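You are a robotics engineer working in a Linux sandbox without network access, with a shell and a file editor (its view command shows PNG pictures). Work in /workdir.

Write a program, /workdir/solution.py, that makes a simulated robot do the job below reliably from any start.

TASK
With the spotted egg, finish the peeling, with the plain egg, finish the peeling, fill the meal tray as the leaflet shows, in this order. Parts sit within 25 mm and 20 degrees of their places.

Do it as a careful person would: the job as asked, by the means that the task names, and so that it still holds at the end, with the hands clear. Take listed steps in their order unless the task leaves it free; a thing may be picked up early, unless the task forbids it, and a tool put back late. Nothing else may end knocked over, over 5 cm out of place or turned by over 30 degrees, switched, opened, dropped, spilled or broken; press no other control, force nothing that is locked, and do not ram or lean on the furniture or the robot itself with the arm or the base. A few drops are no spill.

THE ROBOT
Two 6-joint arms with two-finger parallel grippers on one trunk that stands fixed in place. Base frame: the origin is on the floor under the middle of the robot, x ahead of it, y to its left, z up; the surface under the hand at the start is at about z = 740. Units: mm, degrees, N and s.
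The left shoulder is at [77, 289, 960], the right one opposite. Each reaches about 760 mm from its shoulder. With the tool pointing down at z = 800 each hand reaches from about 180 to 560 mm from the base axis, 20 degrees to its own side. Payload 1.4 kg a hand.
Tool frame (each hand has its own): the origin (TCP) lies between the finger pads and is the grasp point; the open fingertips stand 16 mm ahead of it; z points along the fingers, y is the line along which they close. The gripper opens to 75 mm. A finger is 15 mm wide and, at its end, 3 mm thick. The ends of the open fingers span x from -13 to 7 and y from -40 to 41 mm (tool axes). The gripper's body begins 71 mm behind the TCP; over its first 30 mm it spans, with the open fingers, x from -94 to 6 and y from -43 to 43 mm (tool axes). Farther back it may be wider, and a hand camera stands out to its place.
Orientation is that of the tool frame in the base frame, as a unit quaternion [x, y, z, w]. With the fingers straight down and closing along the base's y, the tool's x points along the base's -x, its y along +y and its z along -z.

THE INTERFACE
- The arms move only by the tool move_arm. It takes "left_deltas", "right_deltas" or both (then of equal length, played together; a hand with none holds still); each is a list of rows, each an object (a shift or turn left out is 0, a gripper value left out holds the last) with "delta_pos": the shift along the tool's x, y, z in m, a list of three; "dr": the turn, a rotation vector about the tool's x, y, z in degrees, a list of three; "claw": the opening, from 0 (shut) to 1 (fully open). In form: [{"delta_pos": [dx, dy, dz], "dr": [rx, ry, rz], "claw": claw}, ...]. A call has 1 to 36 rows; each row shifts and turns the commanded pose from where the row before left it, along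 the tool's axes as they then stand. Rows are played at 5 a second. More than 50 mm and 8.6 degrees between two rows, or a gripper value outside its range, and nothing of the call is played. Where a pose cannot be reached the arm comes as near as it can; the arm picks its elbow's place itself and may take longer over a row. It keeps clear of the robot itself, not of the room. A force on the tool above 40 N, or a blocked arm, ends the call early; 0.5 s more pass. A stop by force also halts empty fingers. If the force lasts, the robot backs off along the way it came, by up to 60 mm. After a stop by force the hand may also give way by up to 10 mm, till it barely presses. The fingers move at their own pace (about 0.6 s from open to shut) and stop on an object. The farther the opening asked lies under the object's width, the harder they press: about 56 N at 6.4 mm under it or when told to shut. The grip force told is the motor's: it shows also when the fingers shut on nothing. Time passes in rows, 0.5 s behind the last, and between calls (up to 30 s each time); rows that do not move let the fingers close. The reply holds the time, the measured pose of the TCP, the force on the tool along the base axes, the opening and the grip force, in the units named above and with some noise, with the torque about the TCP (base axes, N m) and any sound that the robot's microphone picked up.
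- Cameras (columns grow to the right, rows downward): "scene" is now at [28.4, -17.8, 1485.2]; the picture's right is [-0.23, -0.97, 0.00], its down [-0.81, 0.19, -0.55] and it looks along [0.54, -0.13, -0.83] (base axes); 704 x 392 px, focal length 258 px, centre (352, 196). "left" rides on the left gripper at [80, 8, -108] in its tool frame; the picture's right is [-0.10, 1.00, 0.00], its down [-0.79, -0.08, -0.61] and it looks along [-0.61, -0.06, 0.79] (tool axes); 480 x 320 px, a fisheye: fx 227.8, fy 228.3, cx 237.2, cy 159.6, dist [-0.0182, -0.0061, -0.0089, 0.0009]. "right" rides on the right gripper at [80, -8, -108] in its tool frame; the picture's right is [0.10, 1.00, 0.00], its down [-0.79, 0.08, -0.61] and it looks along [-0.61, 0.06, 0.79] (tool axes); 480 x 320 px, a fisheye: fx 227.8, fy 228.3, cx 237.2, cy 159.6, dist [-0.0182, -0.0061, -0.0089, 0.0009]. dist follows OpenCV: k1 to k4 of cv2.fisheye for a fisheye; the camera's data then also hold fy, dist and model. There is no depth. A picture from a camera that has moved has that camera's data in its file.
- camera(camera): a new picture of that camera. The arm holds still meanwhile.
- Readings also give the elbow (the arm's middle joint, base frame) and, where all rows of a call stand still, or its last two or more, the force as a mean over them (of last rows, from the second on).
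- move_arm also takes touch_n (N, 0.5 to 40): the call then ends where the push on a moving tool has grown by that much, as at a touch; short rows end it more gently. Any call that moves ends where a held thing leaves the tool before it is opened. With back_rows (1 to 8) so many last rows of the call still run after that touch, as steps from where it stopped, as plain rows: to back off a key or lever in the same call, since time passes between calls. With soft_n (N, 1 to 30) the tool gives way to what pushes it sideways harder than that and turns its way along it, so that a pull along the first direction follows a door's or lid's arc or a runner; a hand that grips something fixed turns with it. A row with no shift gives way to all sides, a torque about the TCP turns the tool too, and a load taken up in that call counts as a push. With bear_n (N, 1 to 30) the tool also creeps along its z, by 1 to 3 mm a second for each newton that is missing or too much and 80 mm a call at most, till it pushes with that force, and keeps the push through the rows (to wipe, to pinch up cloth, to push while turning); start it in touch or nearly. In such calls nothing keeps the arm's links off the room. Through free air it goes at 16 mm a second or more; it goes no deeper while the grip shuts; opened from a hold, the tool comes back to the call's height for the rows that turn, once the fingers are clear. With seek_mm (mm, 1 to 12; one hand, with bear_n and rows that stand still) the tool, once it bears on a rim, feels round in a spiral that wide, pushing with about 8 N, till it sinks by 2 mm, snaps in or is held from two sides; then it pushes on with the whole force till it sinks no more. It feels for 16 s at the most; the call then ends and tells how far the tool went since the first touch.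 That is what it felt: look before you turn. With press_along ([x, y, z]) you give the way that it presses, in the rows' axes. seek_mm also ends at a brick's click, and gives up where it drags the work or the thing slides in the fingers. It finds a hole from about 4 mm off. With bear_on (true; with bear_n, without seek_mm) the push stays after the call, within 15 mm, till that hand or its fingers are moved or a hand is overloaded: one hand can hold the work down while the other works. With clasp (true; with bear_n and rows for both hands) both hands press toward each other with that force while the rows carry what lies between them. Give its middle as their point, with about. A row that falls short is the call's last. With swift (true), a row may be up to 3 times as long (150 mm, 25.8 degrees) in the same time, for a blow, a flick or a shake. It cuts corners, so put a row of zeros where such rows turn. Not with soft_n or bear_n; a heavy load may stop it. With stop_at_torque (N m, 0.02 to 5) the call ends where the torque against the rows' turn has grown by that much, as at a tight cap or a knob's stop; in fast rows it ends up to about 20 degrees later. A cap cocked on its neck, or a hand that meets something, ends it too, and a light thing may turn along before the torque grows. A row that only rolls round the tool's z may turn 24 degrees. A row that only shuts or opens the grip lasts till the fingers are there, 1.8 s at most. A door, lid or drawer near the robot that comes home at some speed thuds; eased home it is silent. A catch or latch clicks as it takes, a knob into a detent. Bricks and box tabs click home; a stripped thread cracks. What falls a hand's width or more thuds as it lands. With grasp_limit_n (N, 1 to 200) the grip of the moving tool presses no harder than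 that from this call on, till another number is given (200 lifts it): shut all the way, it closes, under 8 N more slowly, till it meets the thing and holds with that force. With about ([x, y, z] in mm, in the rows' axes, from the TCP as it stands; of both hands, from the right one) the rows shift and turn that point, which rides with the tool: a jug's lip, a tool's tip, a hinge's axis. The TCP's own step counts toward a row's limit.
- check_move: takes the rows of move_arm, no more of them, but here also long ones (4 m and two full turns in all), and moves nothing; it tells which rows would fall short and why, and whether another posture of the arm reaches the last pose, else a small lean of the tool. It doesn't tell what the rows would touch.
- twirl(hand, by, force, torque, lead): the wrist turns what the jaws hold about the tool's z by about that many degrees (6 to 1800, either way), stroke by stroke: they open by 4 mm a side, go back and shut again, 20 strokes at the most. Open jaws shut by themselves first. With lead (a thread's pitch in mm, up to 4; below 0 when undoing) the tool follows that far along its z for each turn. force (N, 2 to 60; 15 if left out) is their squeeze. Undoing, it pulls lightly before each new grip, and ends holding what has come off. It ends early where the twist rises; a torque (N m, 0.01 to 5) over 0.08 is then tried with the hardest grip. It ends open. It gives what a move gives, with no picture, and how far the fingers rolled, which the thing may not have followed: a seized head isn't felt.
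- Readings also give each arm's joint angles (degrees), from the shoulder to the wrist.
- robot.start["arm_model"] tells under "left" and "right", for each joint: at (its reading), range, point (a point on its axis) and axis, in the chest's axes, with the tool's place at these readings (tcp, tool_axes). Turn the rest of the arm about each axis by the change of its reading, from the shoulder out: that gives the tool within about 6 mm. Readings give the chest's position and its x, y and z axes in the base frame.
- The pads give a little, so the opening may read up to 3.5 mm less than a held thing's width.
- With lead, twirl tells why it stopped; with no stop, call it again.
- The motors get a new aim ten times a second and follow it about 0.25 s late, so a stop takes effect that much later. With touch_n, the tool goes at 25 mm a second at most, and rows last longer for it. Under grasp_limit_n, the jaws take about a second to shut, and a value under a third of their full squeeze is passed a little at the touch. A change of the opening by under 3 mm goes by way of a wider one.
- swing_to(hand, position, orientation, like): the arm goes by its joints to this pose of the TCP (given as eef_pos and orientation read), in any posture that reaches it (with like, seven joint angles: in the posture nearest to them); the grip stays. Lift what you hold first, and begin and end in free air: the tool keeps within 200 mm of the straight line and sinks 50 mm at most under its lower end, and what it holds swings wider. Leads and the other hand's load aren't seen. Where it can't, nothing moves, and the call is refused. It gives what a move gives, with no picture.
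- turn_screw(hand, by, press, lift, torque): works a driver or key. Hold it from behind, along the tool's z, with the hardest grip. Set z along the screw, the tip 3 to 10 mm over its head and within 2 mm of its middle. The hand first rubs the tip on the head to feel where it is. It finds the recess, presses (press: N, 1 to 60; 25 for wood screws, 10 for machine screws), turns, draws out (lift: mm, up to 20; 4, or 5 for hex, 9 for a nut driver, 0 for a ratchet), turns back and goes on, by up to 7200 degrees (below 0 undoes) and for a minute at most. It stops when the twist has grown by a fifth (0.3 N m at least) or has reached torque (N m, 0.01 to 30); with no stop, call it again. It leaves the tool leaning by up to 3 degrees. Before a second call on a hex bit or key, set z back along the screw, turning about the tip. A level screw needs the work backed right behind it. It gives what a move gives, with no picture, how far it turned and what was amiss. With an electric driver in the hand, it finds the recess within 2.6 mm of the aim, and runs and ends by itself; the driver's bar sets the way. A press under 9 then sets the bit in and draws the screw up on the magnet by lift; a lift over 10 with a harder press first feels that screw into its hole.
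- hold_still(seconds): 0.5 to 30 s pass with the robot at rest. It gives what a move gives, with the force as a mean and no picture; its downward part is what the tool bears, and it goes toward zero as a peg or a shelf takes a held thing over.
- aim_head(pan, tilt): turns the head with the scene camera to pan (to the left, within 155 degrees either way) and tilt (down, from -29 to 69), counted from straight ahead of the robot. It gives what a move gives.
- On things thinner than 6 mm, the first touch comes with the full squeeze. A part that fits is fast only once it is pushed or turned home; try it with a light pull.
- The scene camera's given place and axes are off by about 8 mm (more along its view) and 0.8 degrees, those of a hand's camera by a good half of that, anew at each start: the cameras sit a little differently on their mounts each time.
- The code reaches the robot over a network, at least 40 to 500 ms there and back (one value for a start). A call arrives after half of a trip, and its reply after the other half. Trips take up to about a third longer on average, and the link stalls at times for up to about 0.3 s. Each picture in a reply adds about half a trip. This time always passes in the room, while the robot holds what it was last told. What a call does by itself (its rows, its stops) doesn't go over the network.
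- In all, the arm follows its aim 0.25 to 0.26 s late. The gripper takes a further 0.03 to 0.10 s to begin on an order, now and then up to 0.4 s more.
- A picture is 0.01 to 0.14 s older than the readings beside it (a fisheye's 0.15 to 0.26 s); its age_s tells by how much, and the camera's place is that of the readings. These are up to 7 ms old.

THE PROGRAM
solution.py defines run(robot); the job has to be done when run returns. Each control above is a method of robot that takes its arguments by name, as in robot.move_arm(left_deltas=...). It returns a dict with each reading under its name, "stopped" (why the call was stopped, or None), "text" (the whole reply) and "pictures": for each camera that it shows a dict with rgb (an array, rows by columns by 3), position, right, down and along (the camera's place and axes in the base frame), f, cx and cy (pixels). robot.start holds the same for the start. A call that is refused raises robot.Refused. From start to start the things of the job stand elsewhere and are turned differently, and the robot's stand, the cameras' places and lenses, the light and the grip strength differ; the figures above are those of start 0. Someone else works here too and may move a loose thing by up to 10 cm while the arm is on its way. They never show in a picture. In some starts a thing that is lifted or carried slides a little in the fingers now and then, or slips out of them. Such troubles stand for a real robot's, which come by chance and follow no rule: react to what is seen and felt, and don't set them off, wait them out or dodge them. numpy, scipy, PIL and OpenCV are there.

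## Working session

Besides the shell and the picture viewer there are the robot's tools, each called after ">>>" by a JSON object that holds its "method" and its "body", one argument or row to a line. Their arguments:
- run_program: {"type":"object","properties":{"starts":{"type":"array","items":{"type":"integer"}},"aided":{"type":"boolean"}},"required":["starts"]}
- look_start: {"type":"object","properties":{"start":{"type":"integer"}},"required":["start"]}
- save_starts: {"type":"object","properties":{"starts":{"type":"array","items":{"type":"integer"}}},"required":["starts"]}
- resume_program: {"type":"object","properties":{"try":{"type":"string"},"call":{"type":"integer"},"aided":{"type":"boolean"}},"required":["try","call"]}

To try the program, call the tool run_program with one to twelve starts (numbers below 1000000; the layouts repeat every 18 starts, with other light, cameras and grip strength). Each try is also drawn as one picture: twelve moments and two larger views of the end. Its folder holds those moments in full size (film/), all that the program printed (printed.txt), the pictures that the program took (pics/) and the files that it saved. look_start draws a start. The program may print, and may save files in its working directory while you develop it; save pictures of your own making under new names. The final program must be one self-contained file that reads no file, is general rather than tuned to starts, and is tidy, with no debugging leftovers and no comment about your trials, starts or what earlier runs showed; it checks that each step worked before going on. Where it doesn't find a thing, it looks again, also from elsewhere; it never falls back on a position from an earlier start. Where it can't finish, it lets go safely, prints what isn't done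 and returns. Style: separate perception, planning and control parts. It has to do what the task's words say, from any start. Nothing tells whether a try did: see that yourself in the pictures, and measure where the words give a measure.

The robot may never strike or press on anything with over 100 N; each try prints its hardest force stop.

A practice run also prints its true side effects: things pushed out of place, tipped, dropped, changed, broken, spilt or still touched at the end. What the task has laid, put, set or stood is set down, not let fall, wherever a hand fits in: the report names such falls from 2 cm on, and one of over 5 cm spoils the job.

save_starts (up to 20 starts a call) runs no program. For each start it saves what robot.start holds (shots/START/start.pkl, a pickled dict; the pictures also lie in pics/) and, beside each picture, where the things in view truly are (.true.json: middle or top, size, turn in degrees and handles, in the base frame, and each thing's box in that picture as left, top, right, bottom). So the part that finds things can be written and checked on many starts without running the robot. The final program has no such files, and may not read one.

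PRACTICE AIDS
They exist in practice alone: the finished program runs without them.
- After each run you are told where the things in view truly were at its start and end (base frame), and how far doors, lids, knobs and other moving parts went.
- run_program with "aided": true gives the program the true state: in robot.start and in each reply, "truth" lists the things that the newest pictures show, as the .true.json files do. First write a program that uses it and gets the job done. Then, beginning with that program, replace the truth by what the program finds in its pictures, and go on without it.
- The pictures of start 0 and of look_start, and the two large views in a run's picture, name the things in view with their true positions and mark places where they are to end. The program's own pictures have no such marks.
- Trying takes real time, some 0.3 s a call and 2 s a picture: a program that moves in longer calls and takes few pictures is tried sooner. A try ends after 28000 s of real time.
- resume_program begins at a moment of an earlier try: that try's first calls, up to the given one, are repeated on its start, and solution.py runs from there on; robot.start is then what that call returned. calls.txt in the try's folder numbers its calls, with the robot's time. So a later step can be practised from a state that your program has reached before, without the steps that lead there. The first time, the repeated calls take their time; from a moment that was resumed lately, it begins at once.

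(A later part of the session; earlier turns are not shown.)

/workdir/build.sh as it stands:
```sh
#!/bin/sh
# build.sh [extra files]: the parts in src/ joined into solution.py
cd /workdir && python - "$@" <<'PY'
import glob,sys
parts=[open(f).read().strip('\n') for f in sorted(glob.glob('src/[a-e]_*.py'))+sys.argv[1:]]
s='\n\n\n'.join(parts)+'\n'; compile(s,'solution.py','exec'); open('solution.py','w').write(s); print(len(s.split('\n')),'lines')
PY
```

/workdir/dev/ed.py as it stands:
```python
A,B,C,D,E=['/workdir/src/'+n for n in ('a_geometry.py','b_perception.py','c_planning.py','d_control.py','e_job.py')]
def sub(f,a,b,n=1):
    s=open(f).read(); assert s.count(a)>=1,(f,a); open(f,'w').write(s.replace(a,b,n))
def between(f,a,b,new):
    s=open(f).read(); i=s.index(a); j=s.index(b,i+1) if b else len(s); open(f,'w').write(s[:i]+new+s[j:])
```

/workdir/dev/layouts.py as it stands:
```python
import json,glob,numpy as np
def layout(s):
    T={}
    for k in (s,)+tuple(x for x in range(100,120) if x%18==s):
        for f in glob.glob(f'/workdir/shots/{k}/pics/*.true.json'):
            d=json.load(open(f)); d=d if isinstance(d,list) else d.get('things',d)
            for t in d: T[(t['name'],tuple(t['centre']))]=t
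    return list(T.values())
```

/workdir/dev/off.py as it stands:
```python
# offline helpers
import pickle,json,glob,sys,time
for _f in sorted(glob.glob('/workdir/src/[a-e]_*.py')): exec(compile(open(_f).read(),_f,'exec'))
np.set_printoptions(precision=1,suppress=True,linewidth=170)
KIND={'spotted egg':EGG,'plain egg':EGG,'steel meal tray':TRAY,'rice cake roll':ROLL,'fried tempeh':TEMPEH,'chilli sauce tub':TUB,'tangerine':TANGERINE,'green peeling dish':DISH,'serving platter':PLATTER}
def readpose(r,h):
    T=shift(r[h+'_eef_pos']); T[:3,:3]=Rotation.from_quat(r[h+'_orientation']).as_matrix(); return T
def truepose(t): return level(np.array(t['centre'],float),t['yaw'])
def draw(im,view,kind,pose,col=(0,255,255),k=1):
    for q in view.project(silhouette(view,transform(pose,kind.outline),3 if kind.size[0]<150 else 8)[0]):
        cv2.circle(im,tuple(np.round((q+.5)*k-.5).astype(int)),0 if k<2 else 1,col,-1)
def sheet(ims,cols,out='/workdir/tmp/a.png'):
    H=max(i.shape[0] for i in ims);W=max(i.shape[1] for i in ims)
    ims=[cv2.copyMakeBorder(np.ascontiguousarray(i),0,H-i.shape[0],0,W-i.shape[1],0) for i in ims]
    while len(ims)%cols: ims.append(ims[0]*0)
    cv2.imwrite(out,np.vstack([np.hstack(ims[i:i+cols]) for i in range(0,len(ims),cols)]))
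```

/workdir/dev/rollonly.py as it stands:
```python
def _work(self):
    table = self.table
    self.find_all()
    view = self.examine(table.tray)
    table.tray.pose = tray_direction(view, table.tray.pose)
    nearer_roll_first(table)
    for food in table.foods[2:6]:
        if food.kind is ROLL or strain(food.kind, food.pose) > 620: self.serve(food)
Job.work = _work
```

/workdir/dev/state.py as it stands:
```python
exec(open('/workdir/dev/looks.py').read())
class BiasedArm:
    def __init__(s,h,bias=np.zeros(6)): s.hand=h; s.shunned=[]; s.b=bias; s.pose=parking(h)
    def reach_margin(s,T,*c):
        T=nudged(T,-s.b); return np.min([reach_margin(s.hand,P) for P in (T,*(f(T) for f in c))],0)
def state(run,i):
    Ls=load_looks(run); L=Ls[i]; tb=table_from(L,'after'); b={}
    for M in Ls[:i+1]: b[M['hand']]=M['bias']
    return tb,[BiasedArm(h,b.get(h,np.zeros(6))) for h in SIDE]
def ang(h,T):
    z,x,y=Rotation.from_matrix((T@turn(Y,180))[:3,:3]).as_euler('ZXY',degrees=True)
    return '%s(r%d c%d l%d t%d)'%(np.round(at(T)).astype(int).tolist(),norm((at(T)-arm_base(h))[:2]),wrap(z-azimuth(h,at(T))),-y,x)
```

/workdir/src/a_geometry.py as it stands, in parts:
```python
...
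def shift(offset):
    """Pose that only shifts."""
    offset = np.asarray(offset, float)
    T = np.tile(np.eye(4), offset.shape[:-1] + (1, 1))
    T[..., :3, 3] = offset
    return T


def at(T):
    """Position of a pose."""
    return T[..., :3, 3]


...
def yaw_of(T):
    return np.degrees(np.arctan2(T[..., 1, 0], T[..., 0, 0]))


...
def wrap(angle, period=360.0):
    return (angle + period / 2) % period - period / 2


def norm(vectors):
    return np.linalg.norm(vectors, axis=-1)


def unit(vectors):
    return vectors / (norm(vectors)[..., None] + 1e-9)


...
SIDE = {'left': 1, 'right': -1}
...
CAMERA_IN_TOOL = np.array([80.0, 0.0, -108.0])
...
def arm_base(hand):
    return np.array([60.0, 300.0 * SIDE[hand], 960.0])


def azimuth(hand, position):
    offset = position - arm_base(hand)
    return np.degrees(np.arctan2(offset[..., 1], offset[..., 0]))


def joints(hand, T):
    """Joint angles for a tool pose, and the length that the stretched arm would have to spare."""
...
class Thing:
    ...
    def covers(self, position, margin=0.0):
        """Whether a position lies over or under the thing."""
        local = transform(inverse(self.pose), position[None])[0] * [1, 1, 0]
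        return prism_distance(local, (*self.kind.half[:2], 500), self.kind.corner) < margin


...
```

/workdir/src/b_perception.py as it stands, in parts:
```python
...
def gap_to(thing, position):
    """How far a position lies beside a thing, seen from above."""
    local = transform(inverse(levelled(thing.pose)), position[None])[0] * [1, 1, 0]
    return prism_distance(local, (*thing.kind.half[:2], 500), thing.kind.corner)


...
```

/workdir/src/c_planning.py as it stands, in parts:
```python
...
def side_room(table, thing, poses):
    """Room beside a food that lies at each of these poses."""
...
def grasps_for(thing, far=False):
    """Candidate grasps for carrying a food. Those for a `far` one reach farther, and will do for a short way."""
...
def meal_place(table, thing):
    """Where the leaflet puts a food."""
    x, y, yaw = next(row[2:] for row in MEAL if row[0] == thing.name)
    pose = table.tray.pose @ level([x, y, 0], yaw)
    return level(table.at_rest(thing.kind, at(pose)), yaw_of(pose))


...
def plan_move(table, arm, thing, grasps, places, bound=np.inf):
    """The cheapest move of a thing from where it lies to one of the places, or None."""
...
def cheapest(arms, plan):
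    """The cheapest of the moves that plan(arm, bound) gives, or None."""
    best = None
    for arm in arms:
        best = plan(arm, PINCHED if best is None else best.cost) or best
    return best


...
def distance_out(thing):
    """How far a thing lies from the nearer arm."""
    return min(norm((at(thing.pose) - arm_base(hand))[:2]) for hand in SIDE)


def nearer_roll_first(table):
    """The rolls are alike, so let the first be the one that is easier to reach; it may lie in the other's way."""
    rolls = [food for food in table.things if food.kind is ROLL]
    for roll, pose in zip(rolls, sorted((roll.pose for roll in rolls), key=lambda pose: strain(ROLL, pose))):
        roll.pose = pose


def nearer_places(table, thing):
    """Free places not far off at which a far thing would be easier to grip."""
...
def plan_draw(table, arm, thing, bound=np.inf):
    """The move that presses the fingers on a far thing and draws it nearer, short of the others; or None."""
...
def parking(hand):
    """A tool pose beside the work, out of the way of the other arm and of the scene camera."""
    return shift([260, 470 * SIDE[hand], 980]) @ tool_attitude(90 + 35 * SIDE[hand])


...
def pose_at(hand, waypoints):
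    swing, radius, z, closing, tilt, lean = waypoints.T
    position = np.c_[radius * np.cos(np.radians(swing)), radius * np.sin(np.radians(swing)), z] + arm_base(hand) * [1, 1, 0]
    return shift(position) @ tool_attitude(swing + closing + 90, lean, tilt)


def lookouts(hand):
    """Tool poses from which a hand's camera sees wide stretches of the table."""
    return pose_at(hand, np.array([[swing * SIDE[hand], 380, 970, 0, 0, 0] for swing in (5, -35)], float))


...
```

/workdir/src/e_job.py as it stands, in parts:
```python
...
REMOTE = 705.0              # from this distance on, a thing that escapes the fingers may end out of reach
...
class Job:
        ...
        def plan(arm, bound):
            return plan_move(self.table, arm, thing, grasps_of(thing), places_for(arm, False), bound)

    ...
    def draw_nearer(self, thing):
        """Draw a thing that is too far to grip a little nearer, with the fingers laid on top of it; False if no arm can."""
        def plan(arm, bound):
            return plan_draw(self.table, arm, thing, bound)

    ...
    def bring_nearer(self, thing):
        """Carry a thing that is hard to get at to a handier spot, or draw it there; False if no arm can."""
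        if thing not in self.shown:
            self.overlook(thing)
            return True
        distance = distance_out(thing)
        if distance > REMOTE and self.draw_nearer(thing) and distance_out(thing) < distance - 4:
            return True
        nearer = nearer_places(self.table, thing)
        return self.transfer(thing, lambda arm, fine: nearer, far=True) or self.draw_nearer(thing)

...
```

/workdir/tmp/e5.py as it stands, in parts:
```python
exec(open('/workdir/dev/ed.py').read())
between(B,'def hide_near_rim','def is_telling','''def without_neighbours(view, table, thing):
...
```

```bash
cd /workdir && cat > tmp/t9.py <<'E'
exec(open('/workdir/dev/plan.py').read()); _t=table_of
exec(open('/workdir/dev/state.py').read())
for s in range(18):
    tb=_t(s); nearer_roll_first(tb); arms=[BiasedArm(h,np.array([0,0,4,0,0,0.])) for h in SIDE]
    for f in tb.foods:
        if distance_out(f)>640:
            h=min(SIDE,key=lambda h:norm((at(f.pose)-arm_base(h))[:2])); inw=unit((arm_base(h)-at(f.pose))*[1,1,0])
            rooms=side_room(tb,f,shift(np.outer([0,20,40,60,80],inw))@f.pose)
            n=nearer_places(tb,f); g=grasps_for(f,True)
            m=cheapest(arms,lambda a,bd: plan_move(tb,a,f,g,n,bd)); d=cheapest(arms,lambda a,bd: plan_draw(tb,a,f,bd))
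            print(s,f.name,at(f.pose),'r%.0f'%distance_out(f),'across %.0f'%wrap(yaw_of(f.pose)-azimuth(h,at(f.pose)),180),'rooms',rooms,'|',m and '%.1f %s'%(m.cost,ang(m.arm.hand,m.grasp.tool)),'| draw',d and '%.1f %s'%(d.cost,at(d.place)-at(d.grasp.tool)))
        f.pose=meal_place(tb,f)
E
python tmp/t9.py; cut -c1-230 runs/031_start53/trace.txt | head -50
```

```text
2 tub [ 749. -306.  754.] r689 across 28 rooms [10.  -2.4 -0.6 -2.6 16.4] | 9.4 [741, -305, 768](r680 c-16 l48 t10) | draw 13.1 [-7.4 13.1  0. ]
7 second roll [676. -34. 758.] r671 across -89 rooms [61.8 47.1 35.6 29.4 13.6] | 11.6 [667, -34, 771](r662 c-89 l13 t36) | draw 3.1 [-40.1  29.8   0. ]
8 second roll [ 797. -292.  758.] r737 across -66 rooms [46.7 27.   8.7 -2.5 -2.6] | None | draw 10.3 [-28.8 -24.7   0. ]
9 tub [674. -45. 754.] r665 across 46 rooms [57.  50.9 44.9 38.9 31.7] | 8.0 [667, -49, 768](r657 c16 l44 t-9) | draw 3.0 [-46.2 -19.2   0. ]
13 second roll [ 800. -307.  758.] r740 across -41 rooms [49.9 30.3 11.5 -2.3 -0.6] | 15.7 [770, -289, 771](r709 c-42 l43 t42) | draw 5.0 [-38.6 -31.8   0. ]
13 tub [702.  35. 754.] r695 across -37 rooms [55.  36.5 18.  -0.5 -7.3] | None | draw 3.7 [-36.9  33.7   0. ]
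14 second roll [ 807. -375.  758.] r751 across 26 rooms [35.9 16.7 -1.2 -2.5 -1.8] | 19.1 [772, -382, 772](r716 c36 l43 t-42) | draw 6.5 [-20.5  45.6   0. ]
17 second roll [708. -41. 758.] r698 across 60 rooms [39.7 21.7  3.7 -8.  -7. ] | 13.7 [699, -48, 771](r687 c60 l33 t-36) | draw 4.6 [-23.6 -44.1   0. ]
  4 t8 survey cpu2.9 dish(-11,13,0;1) tray(-9,13,0;1) plat(-6,15,0;1) firs(-2,15,-0;-1) seco(-6,16,-0;-2) tub(-4,11,0;0) spot(-8,14,0;46)~-4 plai(-8,13,0;20)~-4 temp(-5,14,0;2) tang(-5,13,0;0) leaflet [747.1  29.1   1.5]
  4 t8 plan cpu0.0 None
  7 t17 look#0 r[495, -57, 876](r498 c0 l18 t0) bias [ 1.8  1.2 -2.9] by [ 1.8  1.2 -2.9] tray(1,-3,0;4) cpu0.6
  7 t17 plan cpu0.9 5.9 r[510, -463, 767](r478 c21 l5 t-10) -> r[514, -1, 770](r543 c56 l5 t-18) gap9
 10 t24 look#1 r[510, -451, 826](r475 c20 l7 t-10) bias [ 2.2 -1.5 -4.2] by [ 1.7 -0.8 -1.7] plat(-7,2,0;3) firs(3,0,-0;3) cpu0.5
 15 t30 look#2 r[515, -474, 797](r487 c26 l5 t-10) bias [ 3.7 -2.2 -4.6] by [ 1.8 -0.5 -0.5] plat(-7,3,0;3) firs(4,1,-0;3) cpu0.3
 16 t32 down r[513, -476, 767](r486 c27 l4 t-9) miss [-2.4  1.5 -0.   0.2  0.6  0.1]
 19 t36 grip 15 r[516, -477, 767](r489 c26 l5 t-9) opening 36.4 force 12.9
 23 t46 look#3 r[512, -2, 809](r541 c55 l4 t-17) bias [ 0.7  2.4 -3.5] by [-4.3  0.2 -0.3] tray(9,-3,0;4) held firs(8,-4,-3;1) [ 1.5  0.3 -0.  -0.3  1.7  1.6] cpu0.6
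 31 t58 let go 42.1
 33 t59 look#4 r[508, 2, 832](r540 c56 l7 t-20) bias [ 1.2  2.7 -3.7] by [-0.3  0.3 -0.3] tray(9,-4,0;3) firs(6,-5,-1;2) cpu0.9
 33 t59 SERVED first roll [  -0.8    0.3 -177. ]
 33 t59 plan cpu0.2 None
 33 t59 plan cpu5.8 4.4 r[700, -28, 767](r695 c56 l11 t-10) -> r[478, -2, 770](r513 c53 l11 t-9) gap9
 33 t59 relay cpu6.9 600
 33 t59 plan cpu0.1 None
 33 t59 plan cpu0.0 None
 36 t72 look#5 r[620, -57, 851](r610 c0 l39 t0) bias [ 8.3  2.3 -2.7] by [0.9 0.4 0.9] tray(6,-9,0;3) seco(10,1,-0;2) cpu1.4
 36 t72 plan cpu0.2 None
 36 t72 plan cpu5.8 4.4 r[717, -44, 767](r705 c63 l17 t0) -> r[476, -7, 770](r508 c53 l16 t0) gap9
 36 t72 relay cpu6.9 600
 36 t72 plan cpu0.1 None
 36 t72 plan cpu1.1 5.1 r[726, -54, 783](r709 c99 l0 t-52) -> r[702, -98, 783](r672 c102 l0 t-52) gap0
 39 t89 look#6 r[725, -52, 843](r709 c99 l0 t-52) bias [13.1  2.4 -2.7] by [ 0.6 -0.   0. ] seco(15,-3,-0;2) cpu0.6
 42 t92 look#7 r[718, -74, 833](r695 c99 l0 t-51) bias [14.2  2.3 -2.8] by [ 1.3 -0.   0. ] seco(12,-3,-0;2) cpu0.2
 47 t103 drew [ -8.4 -37.1   0. ] [ 5.1 -0.1  1.5] [ -2.6 -30.1   0.2]
 49 t104 look#8 r[713, -106, 827](r681 c103 l-1 t-55) bias [15.5  2.3 -2.8] by [ 0.8 -0.   0. ] seco(11,-2,-0;3) cpu0.7
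 49 t104 DRAWN second roll True [ 683.  -130.6  757.5] 83.74765999844485
 49 t104 plan cpu0.3 None
 49 t104 plan cpu5.6 4.4 r[683, -127, 767](r647 c-111 l16 t0) -> r[476, -7, 770](r508 c53 l17 t0) gap9
 49 t104 relay cpu6.6 600
 49 t104 plan cpu0.2 None
 49 t104 plan cpu1.4 None
 49 t104 plan cpu1.0 10.1 r[699, -123, 781](r662 c99 l0 t-52) -> r[692, -148, 781](r650 c101 l0 t-52) gap0
 52 t117 look#9 r[699, -121, 833](r663 c100 l0 t-52) bias [15.7  2.2 -2.9] by [ 0.8 -0.  -0. ] seco(10,-2,-0;3) cpu0.2
 57 t127 drew [ -6.6 -25.1   0. ] [5.8 0.  1.9] [  1.5 -17.5   2.2]
 59 t128 look#10 r[698, -143, 830](r656 c102 l0 t-56) bias [16.7  2.2 -2.9] by [ 0.5  0.  -0. ] seco(10,-1,-0;2) cpu0.2
 59 t128 DRAWN second roll True [ 677.1 -148.   757.5] 83.90484166585574
 59 t128 plan cpu0.3 None
 59 t128 plan cpu5.5 4.4 r[678, -144, 767](r636 c-110 l16 t0) -> r[476, -7, 770](r508 c53 l16 t0) gap9
 59 t128 relay cpu6.5 600
 59 t128 plan cpu0.3 None
 59 t128 plan cpu1.7 None
 59 t128 plan cpu0.8 None
 59 t128 DRAWN second roll False [ 677.1 -148.   757.5] 83.90484166585574
 59 t128 SETBACK the second roll leaves no way to go on
 62 t143 let go 10.0
 62 t143 plan cpu0.0 None
 65 t150 look#11 r[592, -166, 846](r548 c0 l39 t0) bias [ 8.8  2.1 -3.1] by [0.2 0.5 0.3] tray(-3,-7,0;3) plat(11,-4,0;3) seco(-1,-0,-0;1) cpu1.9
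 65 t150 plan cpu0.4 None
```

```bash
cd /workdir && cat > tmp/t10.py <<'E'
exec(open('/workdir/dev/state.py').read())
for h in ('left',):
    print('park',joints(h,parking(h)))
    for r,z,l in ((380,970,0),(380,970,12),(380,950,10),(400,940,10),(420,950,15),(380,940,5)):
        T=pose_at(h,np.array([[5,r,z,0,0,l]],float))[0]; print(r,z,l,joints(h,T),reach_margin(h,T))
        cam=T@shift(CAMERA_IN_TOOL); d=T[:3,:3]@np.array([-.61,0,.79]); up=-T[:3,:3]@np.array([-.79,0,-.61])
        print('    cam',at(cam),[np.round((at(cam)+(np.cos(a)*d+np.sin(a)*up)*(740-at(cam)[2])/min(-.01,(np.cos(a)*d+np.sin(a)*up)[2]))[0]) for a in np.radians([-15,0,20,40])])
E
python tmp/t10.py; sed -n 55,66p runs/031_start35/calls.txt | cut -c1-200; grep -n "^ *6[2-4] " runs/031_start35/moves.txt | cut -c1-300 | head
```

```text
park (array([39.6,  7.4, 96.7, 75.9, -0. ,  4.6]), np.float64(129.28141109989707))
380 970 0 (array([ 5. , 35.8, 59.7, 84.5, -0. ,  0. ]), np.float64(40.986288809861094)) 3.524761785901177
    cam [ 358.9  326.1 1078. ] [np.float64(800.0), np.float64(619.0), np.float64(466.0), np.float64(345.0)]
380 970 12 (array([ 5. , 22.5, 78.9, 66.6, -0. ,  0. ]), np.float64(81.17713494511173)) 21.41954814375481
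    cam [ 338.2  324.3 1059. ] [np.float64(1010.0), np.float64(713.0), np.float64(519.0), np.float64(392.0)]
380 950 10 (array([ 5. , 24.5, 80.6, 64.9, -0. ,  0. ]), np.float64(85.3698454860426)) 23.11399995349113
    cam [ 341.4  324.6 1042.5] [np.float64(925.0), np.float64(672.0), np.float64(499.0), np.float64(382.0)]
400 940 10 (array([ 5. , 29.4, 75.7, 64.9,  0. , -0. ]), np.float64(73.6030732133558)) 23.078743392483645
    cam [ 361.3  326.4 1032.5] [np.float64(925.0), np.float64(681.0), np.float64(514.0), np.float64(401.0)]
420 950 15 (array([ 5. , 29. , 74.1, 61.8,  0. , -0. ]), np.float64(69.97180084837868)) 26.157884630376955
    cam [ 373.6  327.4 1033.6] [np.float64(1086.0), np.float64(757.0), np.float64(561.0), np.float64(439.0)]
380 940 5 (array([ 5. , 29.7, 75.5, 69.8,  0. , -0. ]), np.float64(73.03419847770044)) 18.15535425973755
    cam [ 349.8  325.4 1040.6] [np.float64(823.0), np.float64(626.0), np.float64(475.0), np.float64(364.0)]
55 135.4 s camera
56 142.8 s move_arm
57 144.3 s aim_head
58 144.6 s camera
59 147.5 s aim_head
60 147.8 s camera
61 150.3 s aim_head
62 150.7 s camera
63 154.1 s move_arm
64 155.3 s move_arm
65 156.8 s move_arm
66 158.0 s move_arm
44:63 9 l[419, 360, 972](r363 c0 l0 t0) cmd-read [ 19.7 -27.3  -2.2   0.3   0.5  -3.6] trim [0. 0. 0. 0. 0. 0.] open 75.0 F [-1.3, -0.6, -0.7] j [-9.4, 35.8, 0.0, 60.4, 87.9, 90.1, -0.8]
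45:64 2 l[419, 360, 972](r364 c0 l0 t0) cmd-read [-0.1  0.2  0.  -0.1  0.1  0. ] trim [0. 0. 0. 0. 0. 0.] open 75.0 F [-1.2, -0.3, -0.9] j [-9.4, 35.7, 0.0, 60.4, 87.8, 90.1, -0.8]
```

```bash
cd /workdir && python - <<'E'
exec(open('dev/ed.py').read())
sub(C,"[swing * SIDE[hand], 380, 970, 0, 0, 0]","[swing * SIDE[hand], 370, 965, 0, 0, 8]")
sub(C,"""def nearer_roll_first(table):""","""def is_behind_wall(table, thing):
    \"\"\"Whether a thing lies just behind the tray or the dish, so that the fingers would find no room if it came nearer.\"\"\"
    return any(gap_to(vessel, at(thing.pose)) < 100 and at(vessel.pose)[0] < at(thing.pose)[0] and not vessel.covers(at(thing.pose))
               for vessel in (table.tray, table.dish))


def nearer_roll_first(table):""")
sub(E,"""        if distance > REMOTE and self.draw_nearer(thing) and distance_out(thing) < distance - 4:
            return True
""","""        if distance > REMOTE and not is_behind_wall(self.table, thing):
            if self.draw_nearer(thing) and distance_out(thing) < distance - 4:
                return True
""")
E
./build.sh dev/trace.py dev/rollonly.py; cat dev/trace.py | head -120; cat dev/brief.sh
```

```text
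2586 lines


# ---- development trace
import time as _time, pickle as _pickle, traceback as _tb
np.set_printoptions(precision=1, suppress=True, linewidth=200)
_LOG = open('trace.txt', 'w', buffering=1); _LOOKS = []; _S = {'t': 0, 'truth': None, 'pics': 0, 'calls': 0}
_KIND = {'spotted egg':EGG,'plain egg':EGG,'steel meal tray':TRAY,'rice cake roll':ROLL,'fried tempeh':TEMPEH,'chilli sauce tub':TUB,'tangerine':TANGERINE,'green peeling dish':DISH,'serving platter':PLATTER}
def _log(*a): print('%3d t%.0f' % (_S['calls'], _S['t']), *a, file=_LOG)
def _ang(h, T):
    z, x, y = Rotation.from_matrix((T @ turn(Y, 180))[:3, :3]).as_euler('ZXY', degrees=True)
    return '%s%s(r%d c%d l%d t%d)' % (h[0], np.round(at(T)).astype(int).tolist(), norm((at(T) - arm_base(h))[:2]), wrap(z - azimuth(h, at(T))), -y, x)
class _Robot:
    def __init__(s, r): s.r = r; s.start = r.start; s.Refused = r.Refused
    def __getattr__(s, n):
        def call(**k):
            _S['calls'] += 1
            r = getattr(s.r, n)(**k); _S['t'] = r.get('t', _S['t'])
            if n == 'camera': _S['truth'] = r.get('truth'); _S['pics'] += 1; _S['picture'] = r['pictures'][k['camera']]
            x = [l for l in r['text'].split('\n') if not l.startswith(('t:', 'left_', 'right_', 'chest', 'head pan', 'left joints', 'right joints', 'stops so far'))]
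            if x and n == 'move_arm': _log('   >>', x)
            return r
        return call
def _wrap(cls, name, after):
    f = getattr(cls, name) if cls else globals()[name]
    def g(*a, **k):
        t = _time.process_time(); r = f(*a, **k); after(r, _time.process_time() - t, *a, **k); return r
    setattr(cls, name, g) if cls else globals().__setitem__(name, g)
def _err(th):
    c = [t for t in _S['truth'] or [] if _KIND.get(t['name']) is th.kind and (th.kind is not EGG or t['name'] == th.name)]
    if not c: return '%s%s' % (th.name[:4], np.round(at(th.pose)[:2]).astype(int).tolist())
    t = min(c, key=lambda t: norm(np.subtract(t['centre'], at(th.pose))))
    return '%s(%.0f,%.0f,%.0f;%.0f)' % (th.name[:4], *(at(th.pose) - t['centre']), wrap(yaw_of(th.pose) - t['yaw'], th.kind.period) if th.kind.period else 0) + ('~%.0f' % (np.degrees(np.arccos(np.clip(th.pose[2, :3] @ [0, -.375, .927], -1, 1))) - t['tilt']) if th.kind is EGG else '')
_look0 = Job.look; _insp0 = inspect; _alook0 = Arm.look; _take0 = Arm._take
def _take(s, r): s.reply = r; _take0(s, r)
Arm._take = _take
_cor0 = Arm.correct
def _cor(s, *a): _S['bias'] = s.bias(s.reading); _cor0(s, *a)
Arm.correct = _cor
def inspect(view, *a):
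    r = _insp0(view, *a); _S['seen'] = (view, r[0]); return r
def _look(s, arm, *wanted):
    before = {t.name: t.pose for t in s.table.things}; hold = s.hold; t = _time.process_time(); cal = bool(arm.gaugings); _S['seen'] = None
    try: return _look0(s, arm, *wanted)
    finally:
      if _S['seen']:
        view, shown = _S['seen']; bias = _S['bias']; view = view.moved(arm.pose @ inverse(nudged(arm.reading, bias)))
        _LOOKS.append(dict(picture={k: v for k, v in _S['picture'].items() if k != 'rgb'}, jpg=cv2.imencode('.png', view.rgb[..., ::-1])[1], hand=arm.hand, reading=arm.reading, opening=arm.opening, bias0=bias, bias=arm.bias(arm.reading), cam=view.pose,
            before=before, after={t.name: t.pose for t in s.table.things}, shown=[t.name for t in shown], wanted=[t.name for t in wanted], held=s.held and s.held.name, hold0=hold, hold=s.hold, truth=_S['truth'], leaflet=s.table.leaflet, calibrated=cal, tint=view.tint, litter=s.table.litter.astype(np.uint8)))
        _log('look#%d' % (len(_LOOKS) - 1), _ang(arm.hand, arm.pose), 'bias', arm.bias(arm.reading)[2:5], 'by', (arm.bias(arm.reading) - bias)[2:5], *map(_err, shown), *['MISSING ' + w.name for w in wanted if w not in shown],
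             *(['held', _err(s.held), 'same' if s.hold is hold else step_between(hold, s.hold)] if s.held else []), 'cpu%.1f' % (_time.process_time() - t))
Job.look = _look
_wrap(None, 'cheapest', lambda r, t, *a: _log('plan cpu%.1f' % t, r and r.grasp and '%.1f %s -> %s gap%.0f' % (r.cost, _ang(r.arm.hand, r.grasp.tool), _ang(r.arm.hand, r.place), r.grasp.gap)))
_wrap(None, 'survey', lambda r, t, v, tb, *w: _log('survey cpu%.1f' % t, *map(_err, r), 'leaflet', tb.leaflet is not None and np.r_[at(tb.leaflet)[:2], yaw_of(tb.leaflet)]))
_wrap(None, 'litter_at', lambda r, t, tb, p, rad: rad == 36 and _log('area', r))
_wrap(Arm, 'grip', lambda r, t, s, f: _log('grip', f, _ang(s.hand, s.pose), 'opening', s.opening, 'force', s.reply[s.hand + '_grasp_force']))
_wrap(Arm, 'stroke_down', lambda r, t, s, *a: _log('pressed %.1f' % r, _ang(s.hand, s.pose), 'opening', s.opening))
_sc0 = Arm.scour
def _sc(s, p, *a):
    go = s.go; got = []
    def g(*a): go(*a); d = at(s.pose) - at(p); y = unit(p[:3, 1] * [1, 1, 0]); got.append('%.0f/%.0f/%.0f(%.1f)' % (dot(d, y), dot(d, np.cross(Z, y)), d[2], s.opening))
    s.go = g
    try: _sc0(s, p, *a)
    finally: del s.go; _log('scoured', _ang(s.hand, s.pose), *got)
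Arm.scour = _sc
_dr0 = Arm.draw
def _dr(s, p, *a):
    go = s.go; got = []
    def g(*a): go(*a); got.append(str(at(s.pose) - at(p)))
    s.go = g
    try: _dr0(s, p, *a)
    finally: del s.go; _log('drew', at(a[0]) - at(p), *got[-3:-1])
Arm.draw = _dr
_wrap(Arm, 'rest_on_floor', lambda r, t, s, g, d: _log('rested', _ang(s.hand, s.pose), 'miss', step_between(g, s.pose), 'aim', at(s.aim) - at(s.pose)))
_wrap(Arm, 'come_down', lambda r, t, s, g: _log('down', _ang(s.hand, s.pose), 'miss', step_between(g, s.pose)))
for _n in ('rub_flanks', 'scour_egg'): _wrap(Job, _n, lambda r, t, s, e, *w: _log('RUB', e.name, np.array(list(w[-1].values())), 'up', e.pose[2, :3] * 10))
_wrap(Job, 'let_go', lambda r, t, s, a, o: _log('let go %.1f' % o))
_wrap(Job, 'serve', lambda r, t, s, f, *a: _log('SERVED', f.name, f.pose is not None and step_between(meal_place(s.table, f), levelled(f.pose))[[0, 1, 5]]))
_wrap(Job, 'peel', lambda r, t, s, e: _log('PEELED', e.name, r))
_wrap(Job, 'draw_nearer', lambda r, t, s, e: _log('DRAWN', e.name, r, at(e.pose), yaw_of(e.pose)))
_wrap(None, 'relay_places', lambda r, t, *a: _log('relay cpu%.1f' % t, r and len(r.cost)))
_rec0 = Job.recover
def _rec(s):
    _log('SETBACK', s.setback); _S['n'] = _S.get('n', 0) + 1
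    if _S['n'] > 14: raise RuntimeError('too many setbacks')
    return _rec0(s)
Job.recover = _rec
_run0 = run
def run(robot):
    try: _run0(_Robot(robot))
    except Exception: _log(_tb.format_exc()); print(_tb.format_exc()[-500:])
    finally: _log('end pics', _S['pics'], 'cpu %.0f' % _time.process_time()); _pickle.dump(_LOOKS, open('looks.pkl', 'wb'))
_MOV = open('moves.txt', 'w', buffering=1); _play0 = Arm._play
def _play(s, commands, *a, **k):
    try: _play0(s, commands, *a, **k)
    finally: print(_S['calls'], len(commands), _ang(s.hand, s.pose), 'cmd-read', step_between(s.reading, commands[-1]), 'trim', s.trim, 'open', s.opening, 'F', s.reply[s.hand + '_ft_force'], 'j', s.reply.get(s.hand + '_joint angles'), file=_MOV)
Arm._play = _play
#!/bin/sh
# brief.sh RUN : the outline of a trace
grep -E "SETBACK|SERVED|PEELED|DRAWN|end pics|Traceback|Error|>>" runs/$1/trace.txt | sed 's/is not where it was expected/lost/; s/the commanded pose.*//' | cut -c1-130 | awk '{k=$3$4$5$6$7; if(k==p){n++} else {if(n)print "   (+" n " more)"; n=0; print}; p=k} END{if(n)print "   (+" n " more)"}'
```

>>> {"method": "run_program", "body": {
  "starts": [35,53,71,89],
  "aided": true
}}

```text
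start 35: the program ran to its end; ended at 179 s after 87 calls; force stops 0; side effects: none; picture: runs/033_start35/film.png
truly, at the start (base frame, mm): spotted egg middle [540.0, 270.0, 765.0], turned -16.0 degrees; plain egg middle [535.0, 188.0, 765.0], turned 9.0 degrees; steel meal tray middle [538.0, -50.0, 753.0], turned -94.0 degrees; rice cake roll middle [514.0, -480.0, 758.0], turned -177.0 degrees; rice cake roll middle [708.0, -41.0, 758.0], turned 82.0 degrees; fried tempeh middle [567.0, -274.0, 753.0], turned -171.0 degrees; chilli sauce tub middle [300.0, -237.0, 754.0], turned -7.0 degrees; tangerine middle [457.0, -305.0, 767.0], turned -90.0 degrees; green peeling dish middle [540.0, 230.0, 755.0], turned -90.0 degrees; serving platter middle [565.0, -325.0, 747.0], turned -90.0 degrees
truly, at the end (base frame, mm): spotted egg middle [540.0, 270.0, 765.0], turned -16.0 degrees; plain egg middle [535.0, 188.0, 765.0], turned 9.0 degrees; steel meal tray middle [538.0, -50.0, 753.0], turned -94.0 degrees; rice cake roll middle [520.0, 4.0, 762.0], turned -93.0 degrees; rice cake roll middle [470.0, 10.0, 762.0], turned 87.0 degrees; fried tempeh middle [567.0, -274.0, 753.0], turned -171.0 degrees; chilli sauce tub middle [300.0, -237.0, 754.0], turned -7.0 degrees; tangerine middle [457.0, -305.0, 767.0], turned -90.0 degrees; serving platter middle [565.0, -325.0, 747.0], turned -90.0 degrees; green peeling dish middle [540.0, 230.0, 755.0], turned -90.0 degrees
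Not done: the spotted egg is not peeled; the plain egg is not peeled; the spotted egg is not in its place; the plain egg is not in its place; the tempeh is not in its place; the tub is not in its place; the tangerine is not in its place.

start 53: the program ran to its end; ended at 319 s after 152 calls; force stops 1, the hardest at 40 N; side effects: none; picture: runs/033_start53/film.png
truly, at the start (base frame, mm): spotted egg middle [540.0, 270.0, 765.0], turned -16.0 degrees; plain egg middle [535.0, 188.0, 765.0], turned 9.0 degrees; steel meal tray middle [538.0, -50.0, 753.0], turned -94.0 degrees; rice cake roll middle [514.0, -480.0, 758.0], turned -177.0 degrees; rice cake roll middle [708.0, -41.0, 758.0], turned 82.0 degrees; fried tempeh middle [567.0, -274.0, 753.0], turned -171.0 degrees; chilli sauce tub middle [300.0, -237.0, 754.0], turned -7.0 degrees; tangerine middle [457.0, -305.0, 767.0], turned -90.0 degrees; green peeling dish middle [540.0, 230.0, 755.0], turned -90.0 degrees; serving platter middle [565.0, -325.0, 747.0], turned -90.0 degrees
truly, at the end (base frame, mm): spotted egg middle [540.0, 270.0, 765.0], turned -16.0 degrees; plain egg middle [535.0, 188.0, 765.0], turned 9.0 degrees; steel meal tray middle [451.0, -42.0, 753.0], turned -112.0 degrees; rice cake roll middle [452.0, 17.0, 762.0], turned -111.0 degrees; rice cake roll middle [764.0, -41.0, 758.0], turned 94.0 degrees; fried tempeh middle [567.0, -274.0, 753.0], turned -171.0 degrees; chilli sauce tub middle [300.0, -237.0, 754.0], turned -7.0 degrees; tangerine middle [457.0, -305.0, 767.0], turned -90.0 degrees; serving platter middle [565.0, -325.0, 747.0], turned -90.0 degrees; green peeling dish middle [540.0, 230.0, 755.0], turned -90.0 degrees
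Setback: the right arm stopped: stopped in row 8 (right hand): the held thing left the tool; the commanded pose is now the measured one
Setback: the second roll was not between the fingers
Setback: the right arm stopped: stopped in row 5 (right hand): the force on the tool passed its limit at 40 N (the readings are from after the stop); the commanded pose is now the measured one
Setback: the second roll was not between the fingers
Setback: the right arm stopped: stopped in row 11 (right hand): the arm was blocked (hand on something outside); the commanded pose is now the measured one
Setback: no way to get at the second roll
Setback: the second roll leaves no way to go on
Setback: no way to get at the second roll
Setback: the second roll leaves no way to go on
Not done: the spotted egg is not peeled; the plain egg is not peeled; the spotted egg is not in its place; the plain egg is not in its place; the first roll is not in its place; the second roll is not in its place; the tempeh is not in its place; the tub is not in its place; the tangerine is not in its place.

start 71: the program ran to its end; ended at 285 s after 139 calls; force stops 0; side effects: none; picture: runs/033_start71/film.png
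truly, at the start (base frame, mm): spotted egg middle [540.0, 270.0, 765.0], turned -16.0 degrees; plain egg middle [535.0, 188.0, 765.0], turned 9.0 degrees; steel meal tray middle [538.0, -49.0, 753.0], turned -94.0 degrees; rice cake roll middle [514.0, -480.0, 758.0], turned -177.0 degrees; rice cake roll middle [708.0, -40.0, 758.0], turned 82.0 degrees; fried tempeh middle [567.0, -274.0, 753.0], turned -171.0 degrees; chilli sauce tub middle [300.0, -236.0, 754.0], turned -7.0 degrees; tangerine middle [457.0, -305.0, 767.0], turned -90.0 degrees; green peeling dish middle [540.0, 230.0, 755.0], turned -90.0 degrees; serving platter middle [565.0, -325.0, 747.0], turned -90.0 degrees
truly, at the end (base frame, mm): spotted egg middle [540.0, 270.0, 765.0], turned -16.0 degrees; plain egg middle [535.0, 188.0, 765.0], turned 9.0 degrees; steel meal tray middle [451.0, -42.0, 753.0], turned -110.0 degrees; rice cake roll middle [452.0, 18.0, 762.0], turned -111.0 degrees; rice cake roll middle [763.0, -34.0, 758.0], turned 93.0 degrees; fried tempeh middle [567.0, -274.0, 753.0], turned -171.0 degrees; chilli sauce tub middle [300.0, -236.0, 754.0], turned -7.0 degrees; tangerine middle [457.0, -305.0, 767.0], turned -90.0 degrees; serving platter middle [565.0, -325.0, 747.0], turned -90.0 degrees; green peeling dish middle [540.0, 230.0, 755.0], turned -90.0 degrees
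Setback: the right arm stopped: stopped in row 6 (right hand): the held thing left the tool; the commanded pose is now the measured one
Setback: the second roll was not between the fingers
Setback: the right arm stopped: stopped in row 10 (right hand): the arm was blocked (hand on something outside); the commanded pose is now the measured one
Setback: the second roll was not between the fingers
Setback: no way to get at the second roll
Setback: the second roll leaves no way to go on
Setback: no way to get at the second roll
Setback: the second roll leaves no way to go on
Not done: the spotted egg is not peeled; the plain egg is not peeled; the spotted egg is not in its place; the plain egg is not in its place; the second roll is not in its place; the tempeh is not in its place; the tub is not in its place; the tangerine is not in its place.

start 89: the program ran to its end; ended at 339 s after 133 calls; force stops 0; side effects: none; picture: runs/033_start89/film.png
truly, at the start (base frame, mm): spotted egg middle [540.0, 270.0, 765.0], turned -16.0 degrees; plain egg middle [535.0, 188.0, 765.0], turned 9.0 degrees; steel meal tray middle [538.0, -50.0, 753.0], turned -94.0 degrees; rice cake roll middle [514.0, -480.0, 758.0], turned -177.0 degrees; rice cake roll middle [708.0, -41.0, 758.0], turned 82.0 degrees; fried tempeh middle [567.0, -274.0, 753.0], turned -171.0 degrees; chilli sauce tub middle [300.0, -237.0, 754.0], turned -7.0 degrees; tangerine middle [457.0, -305.0, 767.0], turned -90.0 degrees; green peeling dish middle [540.0, 230.0, 755.0], turned -90.0 degrees; serving platter middle [565.0, -325.0, 747.0], turned -90.0 degrees
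truly, at the end (base frame, mm): spotted egg middle [540.0, 270.0, 765.0], turned -16.0 degrees; plain egg middle [535.0, 188.0, 765.0], turned 9.0 degrees; steel meal tray middle [435.0, -35.0, 753.0], turned -117.0 degrees; rice cake roll middle [440.0, 20.0, 762.0], turned -116.0 degrees; rice cake roll middle [760.0, -34.0, 758.0], turned 96.0 degrees; fried tempeh middle [567.0, -274.0, 753.0], turned -171.0 degrees; chilli sauce tub middle [300.0, -237.0, 754.0], turned -7.0 degrees; tangerine middle [457.0, -305.0, 767.0], turned -90.0 degrees; serving platter middle [565.0, -325.0, 747.0], turned -90.0 degrees; green peeling dish middle [540.0, 230.0, 755.0], turned -90.0 degrees
Setback: the right arm stopped: stopped in row 2 (right hand): the held thing left the tool; the commanded pose is now the measured one
Setback: the right arm stopped: stopped in row 2 (right hand): the arm was blocked; the commanded pose is now the measured one
Setback: the right arm stopped: stopped in row 10 (right hand): the arm was blocked (hand on something outside); the commanded pose is now the measured one
Setback: the right arm stopped: stopped in row 2 (right hand): the arm was blocked; the commanded pose is now the measured one
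Setback: the right arm stopped: stopped in row 11 (right hand): the arm was blocked (hand on something outside); the commanded pose is now the measured one
Setback: no way to get at the second roll
Setback: the second roll leaves no way to go on
Setback: the left arm stopped: stopped in row 32 (left hand): the arm was blocked; the commanded pose is now the measured one
Setback: no way to get at the second roll
Setback: no way to get at the second roll
Setback: the second roll leaves no way to go on
Not done: the spotted egg is not peeled; the plain egg is not peeled; the spotted egg is not in its place; the plain egg is not in its place; the second roll is not in its place; the tempeh is not in its place; the tub is not in its place; the tangerine is not in its place.
```

```bash
cd /workdir && sed -n '13,75p' runs/033_start71/trace.txt | grep -v "plan cpu.* None\|relay" | cut -c1-220; echo; sed -n '13,50p' runs/033_start89/trace.txt | grep -v "plan cpu.* None\|relay" | cut -c1-220
```

```text
 36 t67 SERVED first roll [  2.4   3.  179.2]
 36 t67 plan cpu4.1 4.0 r[734, -33, 766](r725 c-120 l22 t0) -> r[478, -1, 770](r513 c53 l23 t0) gap9
 39 t77 look#6 r[619, -81, 874](r600 c0 l40 t0) bias [ 9.1  2.5 -3.4] by [ 2.9  0.7 -0.3] tray(3,-10,0;3) seco(4,0,-0;3) cpu0.9
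 39 t77 plan cpu4.5 4.4 r[711, -43, 763](r700 c63 l16 t0) -> r[473, -8, 766](r506 c53 l16 t0) gap9
 39 t77 plan cpu1.2 16.7 r[702, -47, 772](r689 c53 l38 t-41) -> r[624, -349, 777](r565 c20 l36 t-34) gap5
 42 t90 look#7 r[655, -34, 830](r651 c50 l38 t-42) bias [10.5  2.7 -3. ] by [-1.3  0.   0. ] seco(10,0,-0;2) cpu0.5
 45 t93 look#8 r[654, -61, 827](r640 c61 l24 t-42) bias [ 9.2  3.5 -3.2] by [-0.   0.9 -0. ] tray(9,-9,0;2) seco(8,-1,-0;1) cpu0.6
 50 t101 look#9 r[680, -56, 800](r666 c62 l27 t-42) bias [ 9.7  3.4 -3.1] by [ 0. -0.  0.] seco(9,1,-0;2) cpu0.3
 52 t104 down r[704, -57, 771](r687 c62 l27 t-41) miss [-2.5  0.1 -1.  -0.3  1.  -0.1]
 55 t107 rested r[711, -56, 773](r695 c62 l29 t-43) miss [ 5.1  1.7  1.1  0.8 -1.5  0.1] aim [ -5.1  -1.7 -17.2]
 57 t110 grip 30 r[715, -55, 775](r699 c62 l29 t-44) opening 31.6 force 25.4
 58 t112    >> ['stopped in row 6 (right hand): the held thing left the tool; the commanded pose is now the measured one']
 58 t112 SETBACK the right arm stopped: stopped in row 6 (right hand): the held thing left the tool; the commanded pose is now the measured one
 63 t119 let go 10.0
 65 t120 look#10 r[654, -47, 836](r645 c60 l28 t-43) bias [ 9.3  3.5 -3. ] by [-0.8 -0.   0.1] tray(9,-6,0;2) seco(9,3,-0;2) cpu0.6
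 65 t120 plan cpu4.7 4.6 l[735, -41, 766](r756 c114 l23 t0) -> l[480, 6, 770](r512 c-56 l23 t0) gap9
 65 t120 plan cpu0.8 22.5 r[726, -80, 771](r701 c69 l43 t-41) -> r[586, -348, 776](r528 c12 l43 t-33) gap5
 68 t130 look#11 r[675, -76, 824](r654 c67 l42 t-41) bias [10.7  2.6 -2.7] by [1.1 0.  0. ] seco(10,5,-0;2) cpu0.2
 73 t135 look#12 r[703, -77, 803](r680 c68 l43 t-42) bias [11.7  2.5 -2.7] by [0.7 0.  0. ] seco(11,4,-0;2) cpu0.2
 75 t138 down r[721, -80, 758](r696 c69 l41 t-39) miss [ -6.8  -1.5 -13.2  -0.7   2.4   0.1]
 78 t142 rested r[732, -78, 772](r707 c68 l43 t-43) miss [ 4.5  0.6  1.2  0.4 -1.5  0.1] aim [ -4.5  -0.6 -18.9]
 80 t146 grip 30 r[732, -77, 777](r708 c68 l44 t-44) opening 0.5 force 0.5
 80 t146 SETBACK the second roll was not between the fingers
 83 t151    >> ['stopped in row 10 (right hand): the arm was blocked (hand on something outside); the commanded pose is now the measured one']
 83 t151 SETBACK the right arm stopped: stopped in row 10 (right hand): the arm was blocked (hand on something outside); the commanded pose is now the measured one
 86 t155 let go 20.5
 86 t155 plan cpu4.4 4.6 l[737, -30, 766](r753 c-66 l22 t0) -> l[480, 6, 770](r512 c-56 l22 t0) gap9
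 86 t155 plan cpu0.7 25.3 r[727, -67, 773](r706 c77 l28 t-46) -> r[601, -357, 778](r543 c41 l29 t-39) gap5
 89 t164 look#13 r[674, -73, 831](r654 c76 l28 t-47) bias [ 9.7  2.9 -2.8] by [-2.2 -0.  -0. ] seco(8,6,-0;2) cpu2.0
 93 t178 look#14 r[661, -52, 839](r650 c-105 l-2 t57) bias [14.5  3.1 -3.6] by [-0.  0. -0.] seco(6,6,-0;2) cpu0.2
 98 t184 look#15 r[694, -49, 803](r682 c-104 l-2 t56) bias [14.3  3.  -3.6] by [-0.1  0.  -0. ] seco(6,2,-0;2) cpu0.2
101 t189 down r[734, -46, 771](r719 c-103 l-1 t55) miss [-0.8  1.9 -1.2 -0.2  0.7  0.4]
103 t191 rested r[743, -45, 769](r728 c-104 l-3 t58) miss [ 8.6  2.6 -3.7  1.  -2.4 -0. ] aim [ -8.6  -2.6 -18.9]
105 t195 grip 30 r[747, -45, 773](r732 c-105 l-4 t60) opening 0.0 force 0.5
105 t195 SETBACK the second roll was not between the fingers
109 t201 let go 10.0
112 t208 look#16 r[636, -78, 876](r617 c0 l40 t0) bias [ 8.8  2.7 -3.4] by [ 1.5  0.  -0. ] seco(5,7,-0;3) cpu1.1
112 t208 plan cpu4.4 4.6 l[768, -22, 766](r777 c-59 l23 t0) -> l[480, 6, 770](r512 c-56 l22 t0) gap9
112 t208 plan cpu0.9 14.7 r[763, -64, 785](r741 c-64 l32 t63) -> r[737, -21, 785](r732 c-68 l32 t63) gap0
116 t222 look#17 r[773, -63, 862](r751 c-61 l35 t65) bias [17.7  3.  -3.6] by [ 0.8 -0.   0. ] seco(15,5,-0;2) cpu0.2
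116 t222 SETBACK no way to get at the second roll
119 t226 let go 10.1
119 t226 plan cpu4.8 4.6 l[778, -24, 766](r787 c-60 l23 t0) -> l[480, 6, 770](r512 c-56 l22 t0) gap9

 34 t65 plan cpu4.9 4.2 r[699, -35, 766](r691 c-121 l22 t0) -> r[480, -4, 770](r513 c54 l23 t0) gap9
 38 t79 look#5 r[611, -72, 839](r596 c0 l37 t0) bias [ 8.4  2.3 -2.6] by [2.2 0.5 0.8] tray(4,-8,0;3) seco(5,1,-0;2) firs(1,-7,-1;3) cpu0.9
 38 t79 plan cpu4.3 4.3 l[713, -37, 763](r734 c-68 l11 t0) -> l[475, 1, 767](r511 c-55 l11 t0) gap9
 38 t79 plan cpu1.3 16.8 r[703, -47, 772](r691 c52 l38 t-42) -> r[599, -348, 777](r541 c20 l36 t-34) gap5
 41 t93 look#6 r[653, -32, 823](r651 c50 l37 t-41) bias [11.   2.6 -2.4] by [-0.4  0.   0. ] seco(11,-1,-0;2) cpu0.9
 45 t100 look#7 r[656, -63, 825](r641 c61 l23 t-42) bias [10.   2.9 -2.8] by [ 0.   0.4 -0.1] tray(10,-9,0;2) seco(9,-0,-0;2) cpu0.5
 49 t106 look#8 r[682, -57, 804](r667 c62 l27 t-42) bias [11.1  2.8 -2.7] by [0.6 0.  0. ] seco(10,-1,-0;2) cpu0.2
 51 t110 down r[713, -59, 783](r695 c62 l28 t-42) miss [ 5.6  0.7 11.   0.6 -1.1  0.1]
 53 t113 rested r[711, -58, 774](r694 c62 l29 t-42) miss [ 3.9  1.4  1.8  0.7 -1.1  0.2] aim [ -3.9  -1.4 -19.2]
 54 t116    >> ['stopped in row 2 (right hand): the held thing left the tool; the commanded pose is now the measured one']
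 54 t116 SETBACK the right arm stopped: stopped in row 2 (right hand): the held thing left the tool; the commanded pose is now the measured one
 59 t124 let go 10.3
 59 t124 plan cpu4.8 4.4 l[718, -45, 763](r742 c111 l17 t0) -> l[481, 1, 766](r516 c-56 l17 t0) gap9
 59 t124 plan cpu1.2 18.7 r[707, -60, 772](r690 c63 l28 t-41) -> r[594, -329, 777](r534 c26 l28 t-34) gap5
 62 t135 look#9 r[657, -52, 832](r646 c60 l28 t-42) bias [11.   2.8 -2.7] by [-0.1 -0.1 -0. ] tray(10,-9,0;2) seco(10,1,-0;2) cpu1.1
 65 t140 look#10 r[676, -71, 833](r657 c67 l43 t-46) bias [12.8  2.1 -2.3] by [ 0.9 -0.  -0. ] seco(11,3,-0;1) cpu0.2
 69 t146 look#11 r[706, -67, 798](r686 c67 l43 t-47) bias [13.3  2.1 -2.3] by [0.3 0.  0. ] seco(13,3,-0;1) cpu0.1
 71 t150 down r[728, -72, 749](r705 c69 l41 t-43) miss [-10.4  -1.7 -22.9  -0.9   3.5   0.3]
 72 t152    >> ['stopped in row 2 (right hand): the arm was blocked; the commanded pose is now the measured one']
 72 t152 SETBACK the right arm stopped: stopped in row 2 (right hand): the arm was blocked; the commanded pose is now the measured one
 75 t158    >> ['stopped in row 10 (right hand): the arm was blocked (hand on something outside); the commanded pose is now the measured one']
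 75 t158 SETBACK the right arm stopped: stopped in row 10 (right hand): the arm was blocked (hand on something outside); the commanded pose is now the measured one
 78 t162 let go 66.5
 78 t162 plan cpu4.7 4.4 l[747, -40, 763](r766 c113 l17 t0) -> l[481, 1, 766](r516 c-56 l16 t0) gap9
 78 t162 plan cpu0.9 21.8 r[735, -60, 772](r716 c-112 l-1 t52) -> r[633, -346, 778](r574 c-88 l-2 t44) gap5
```

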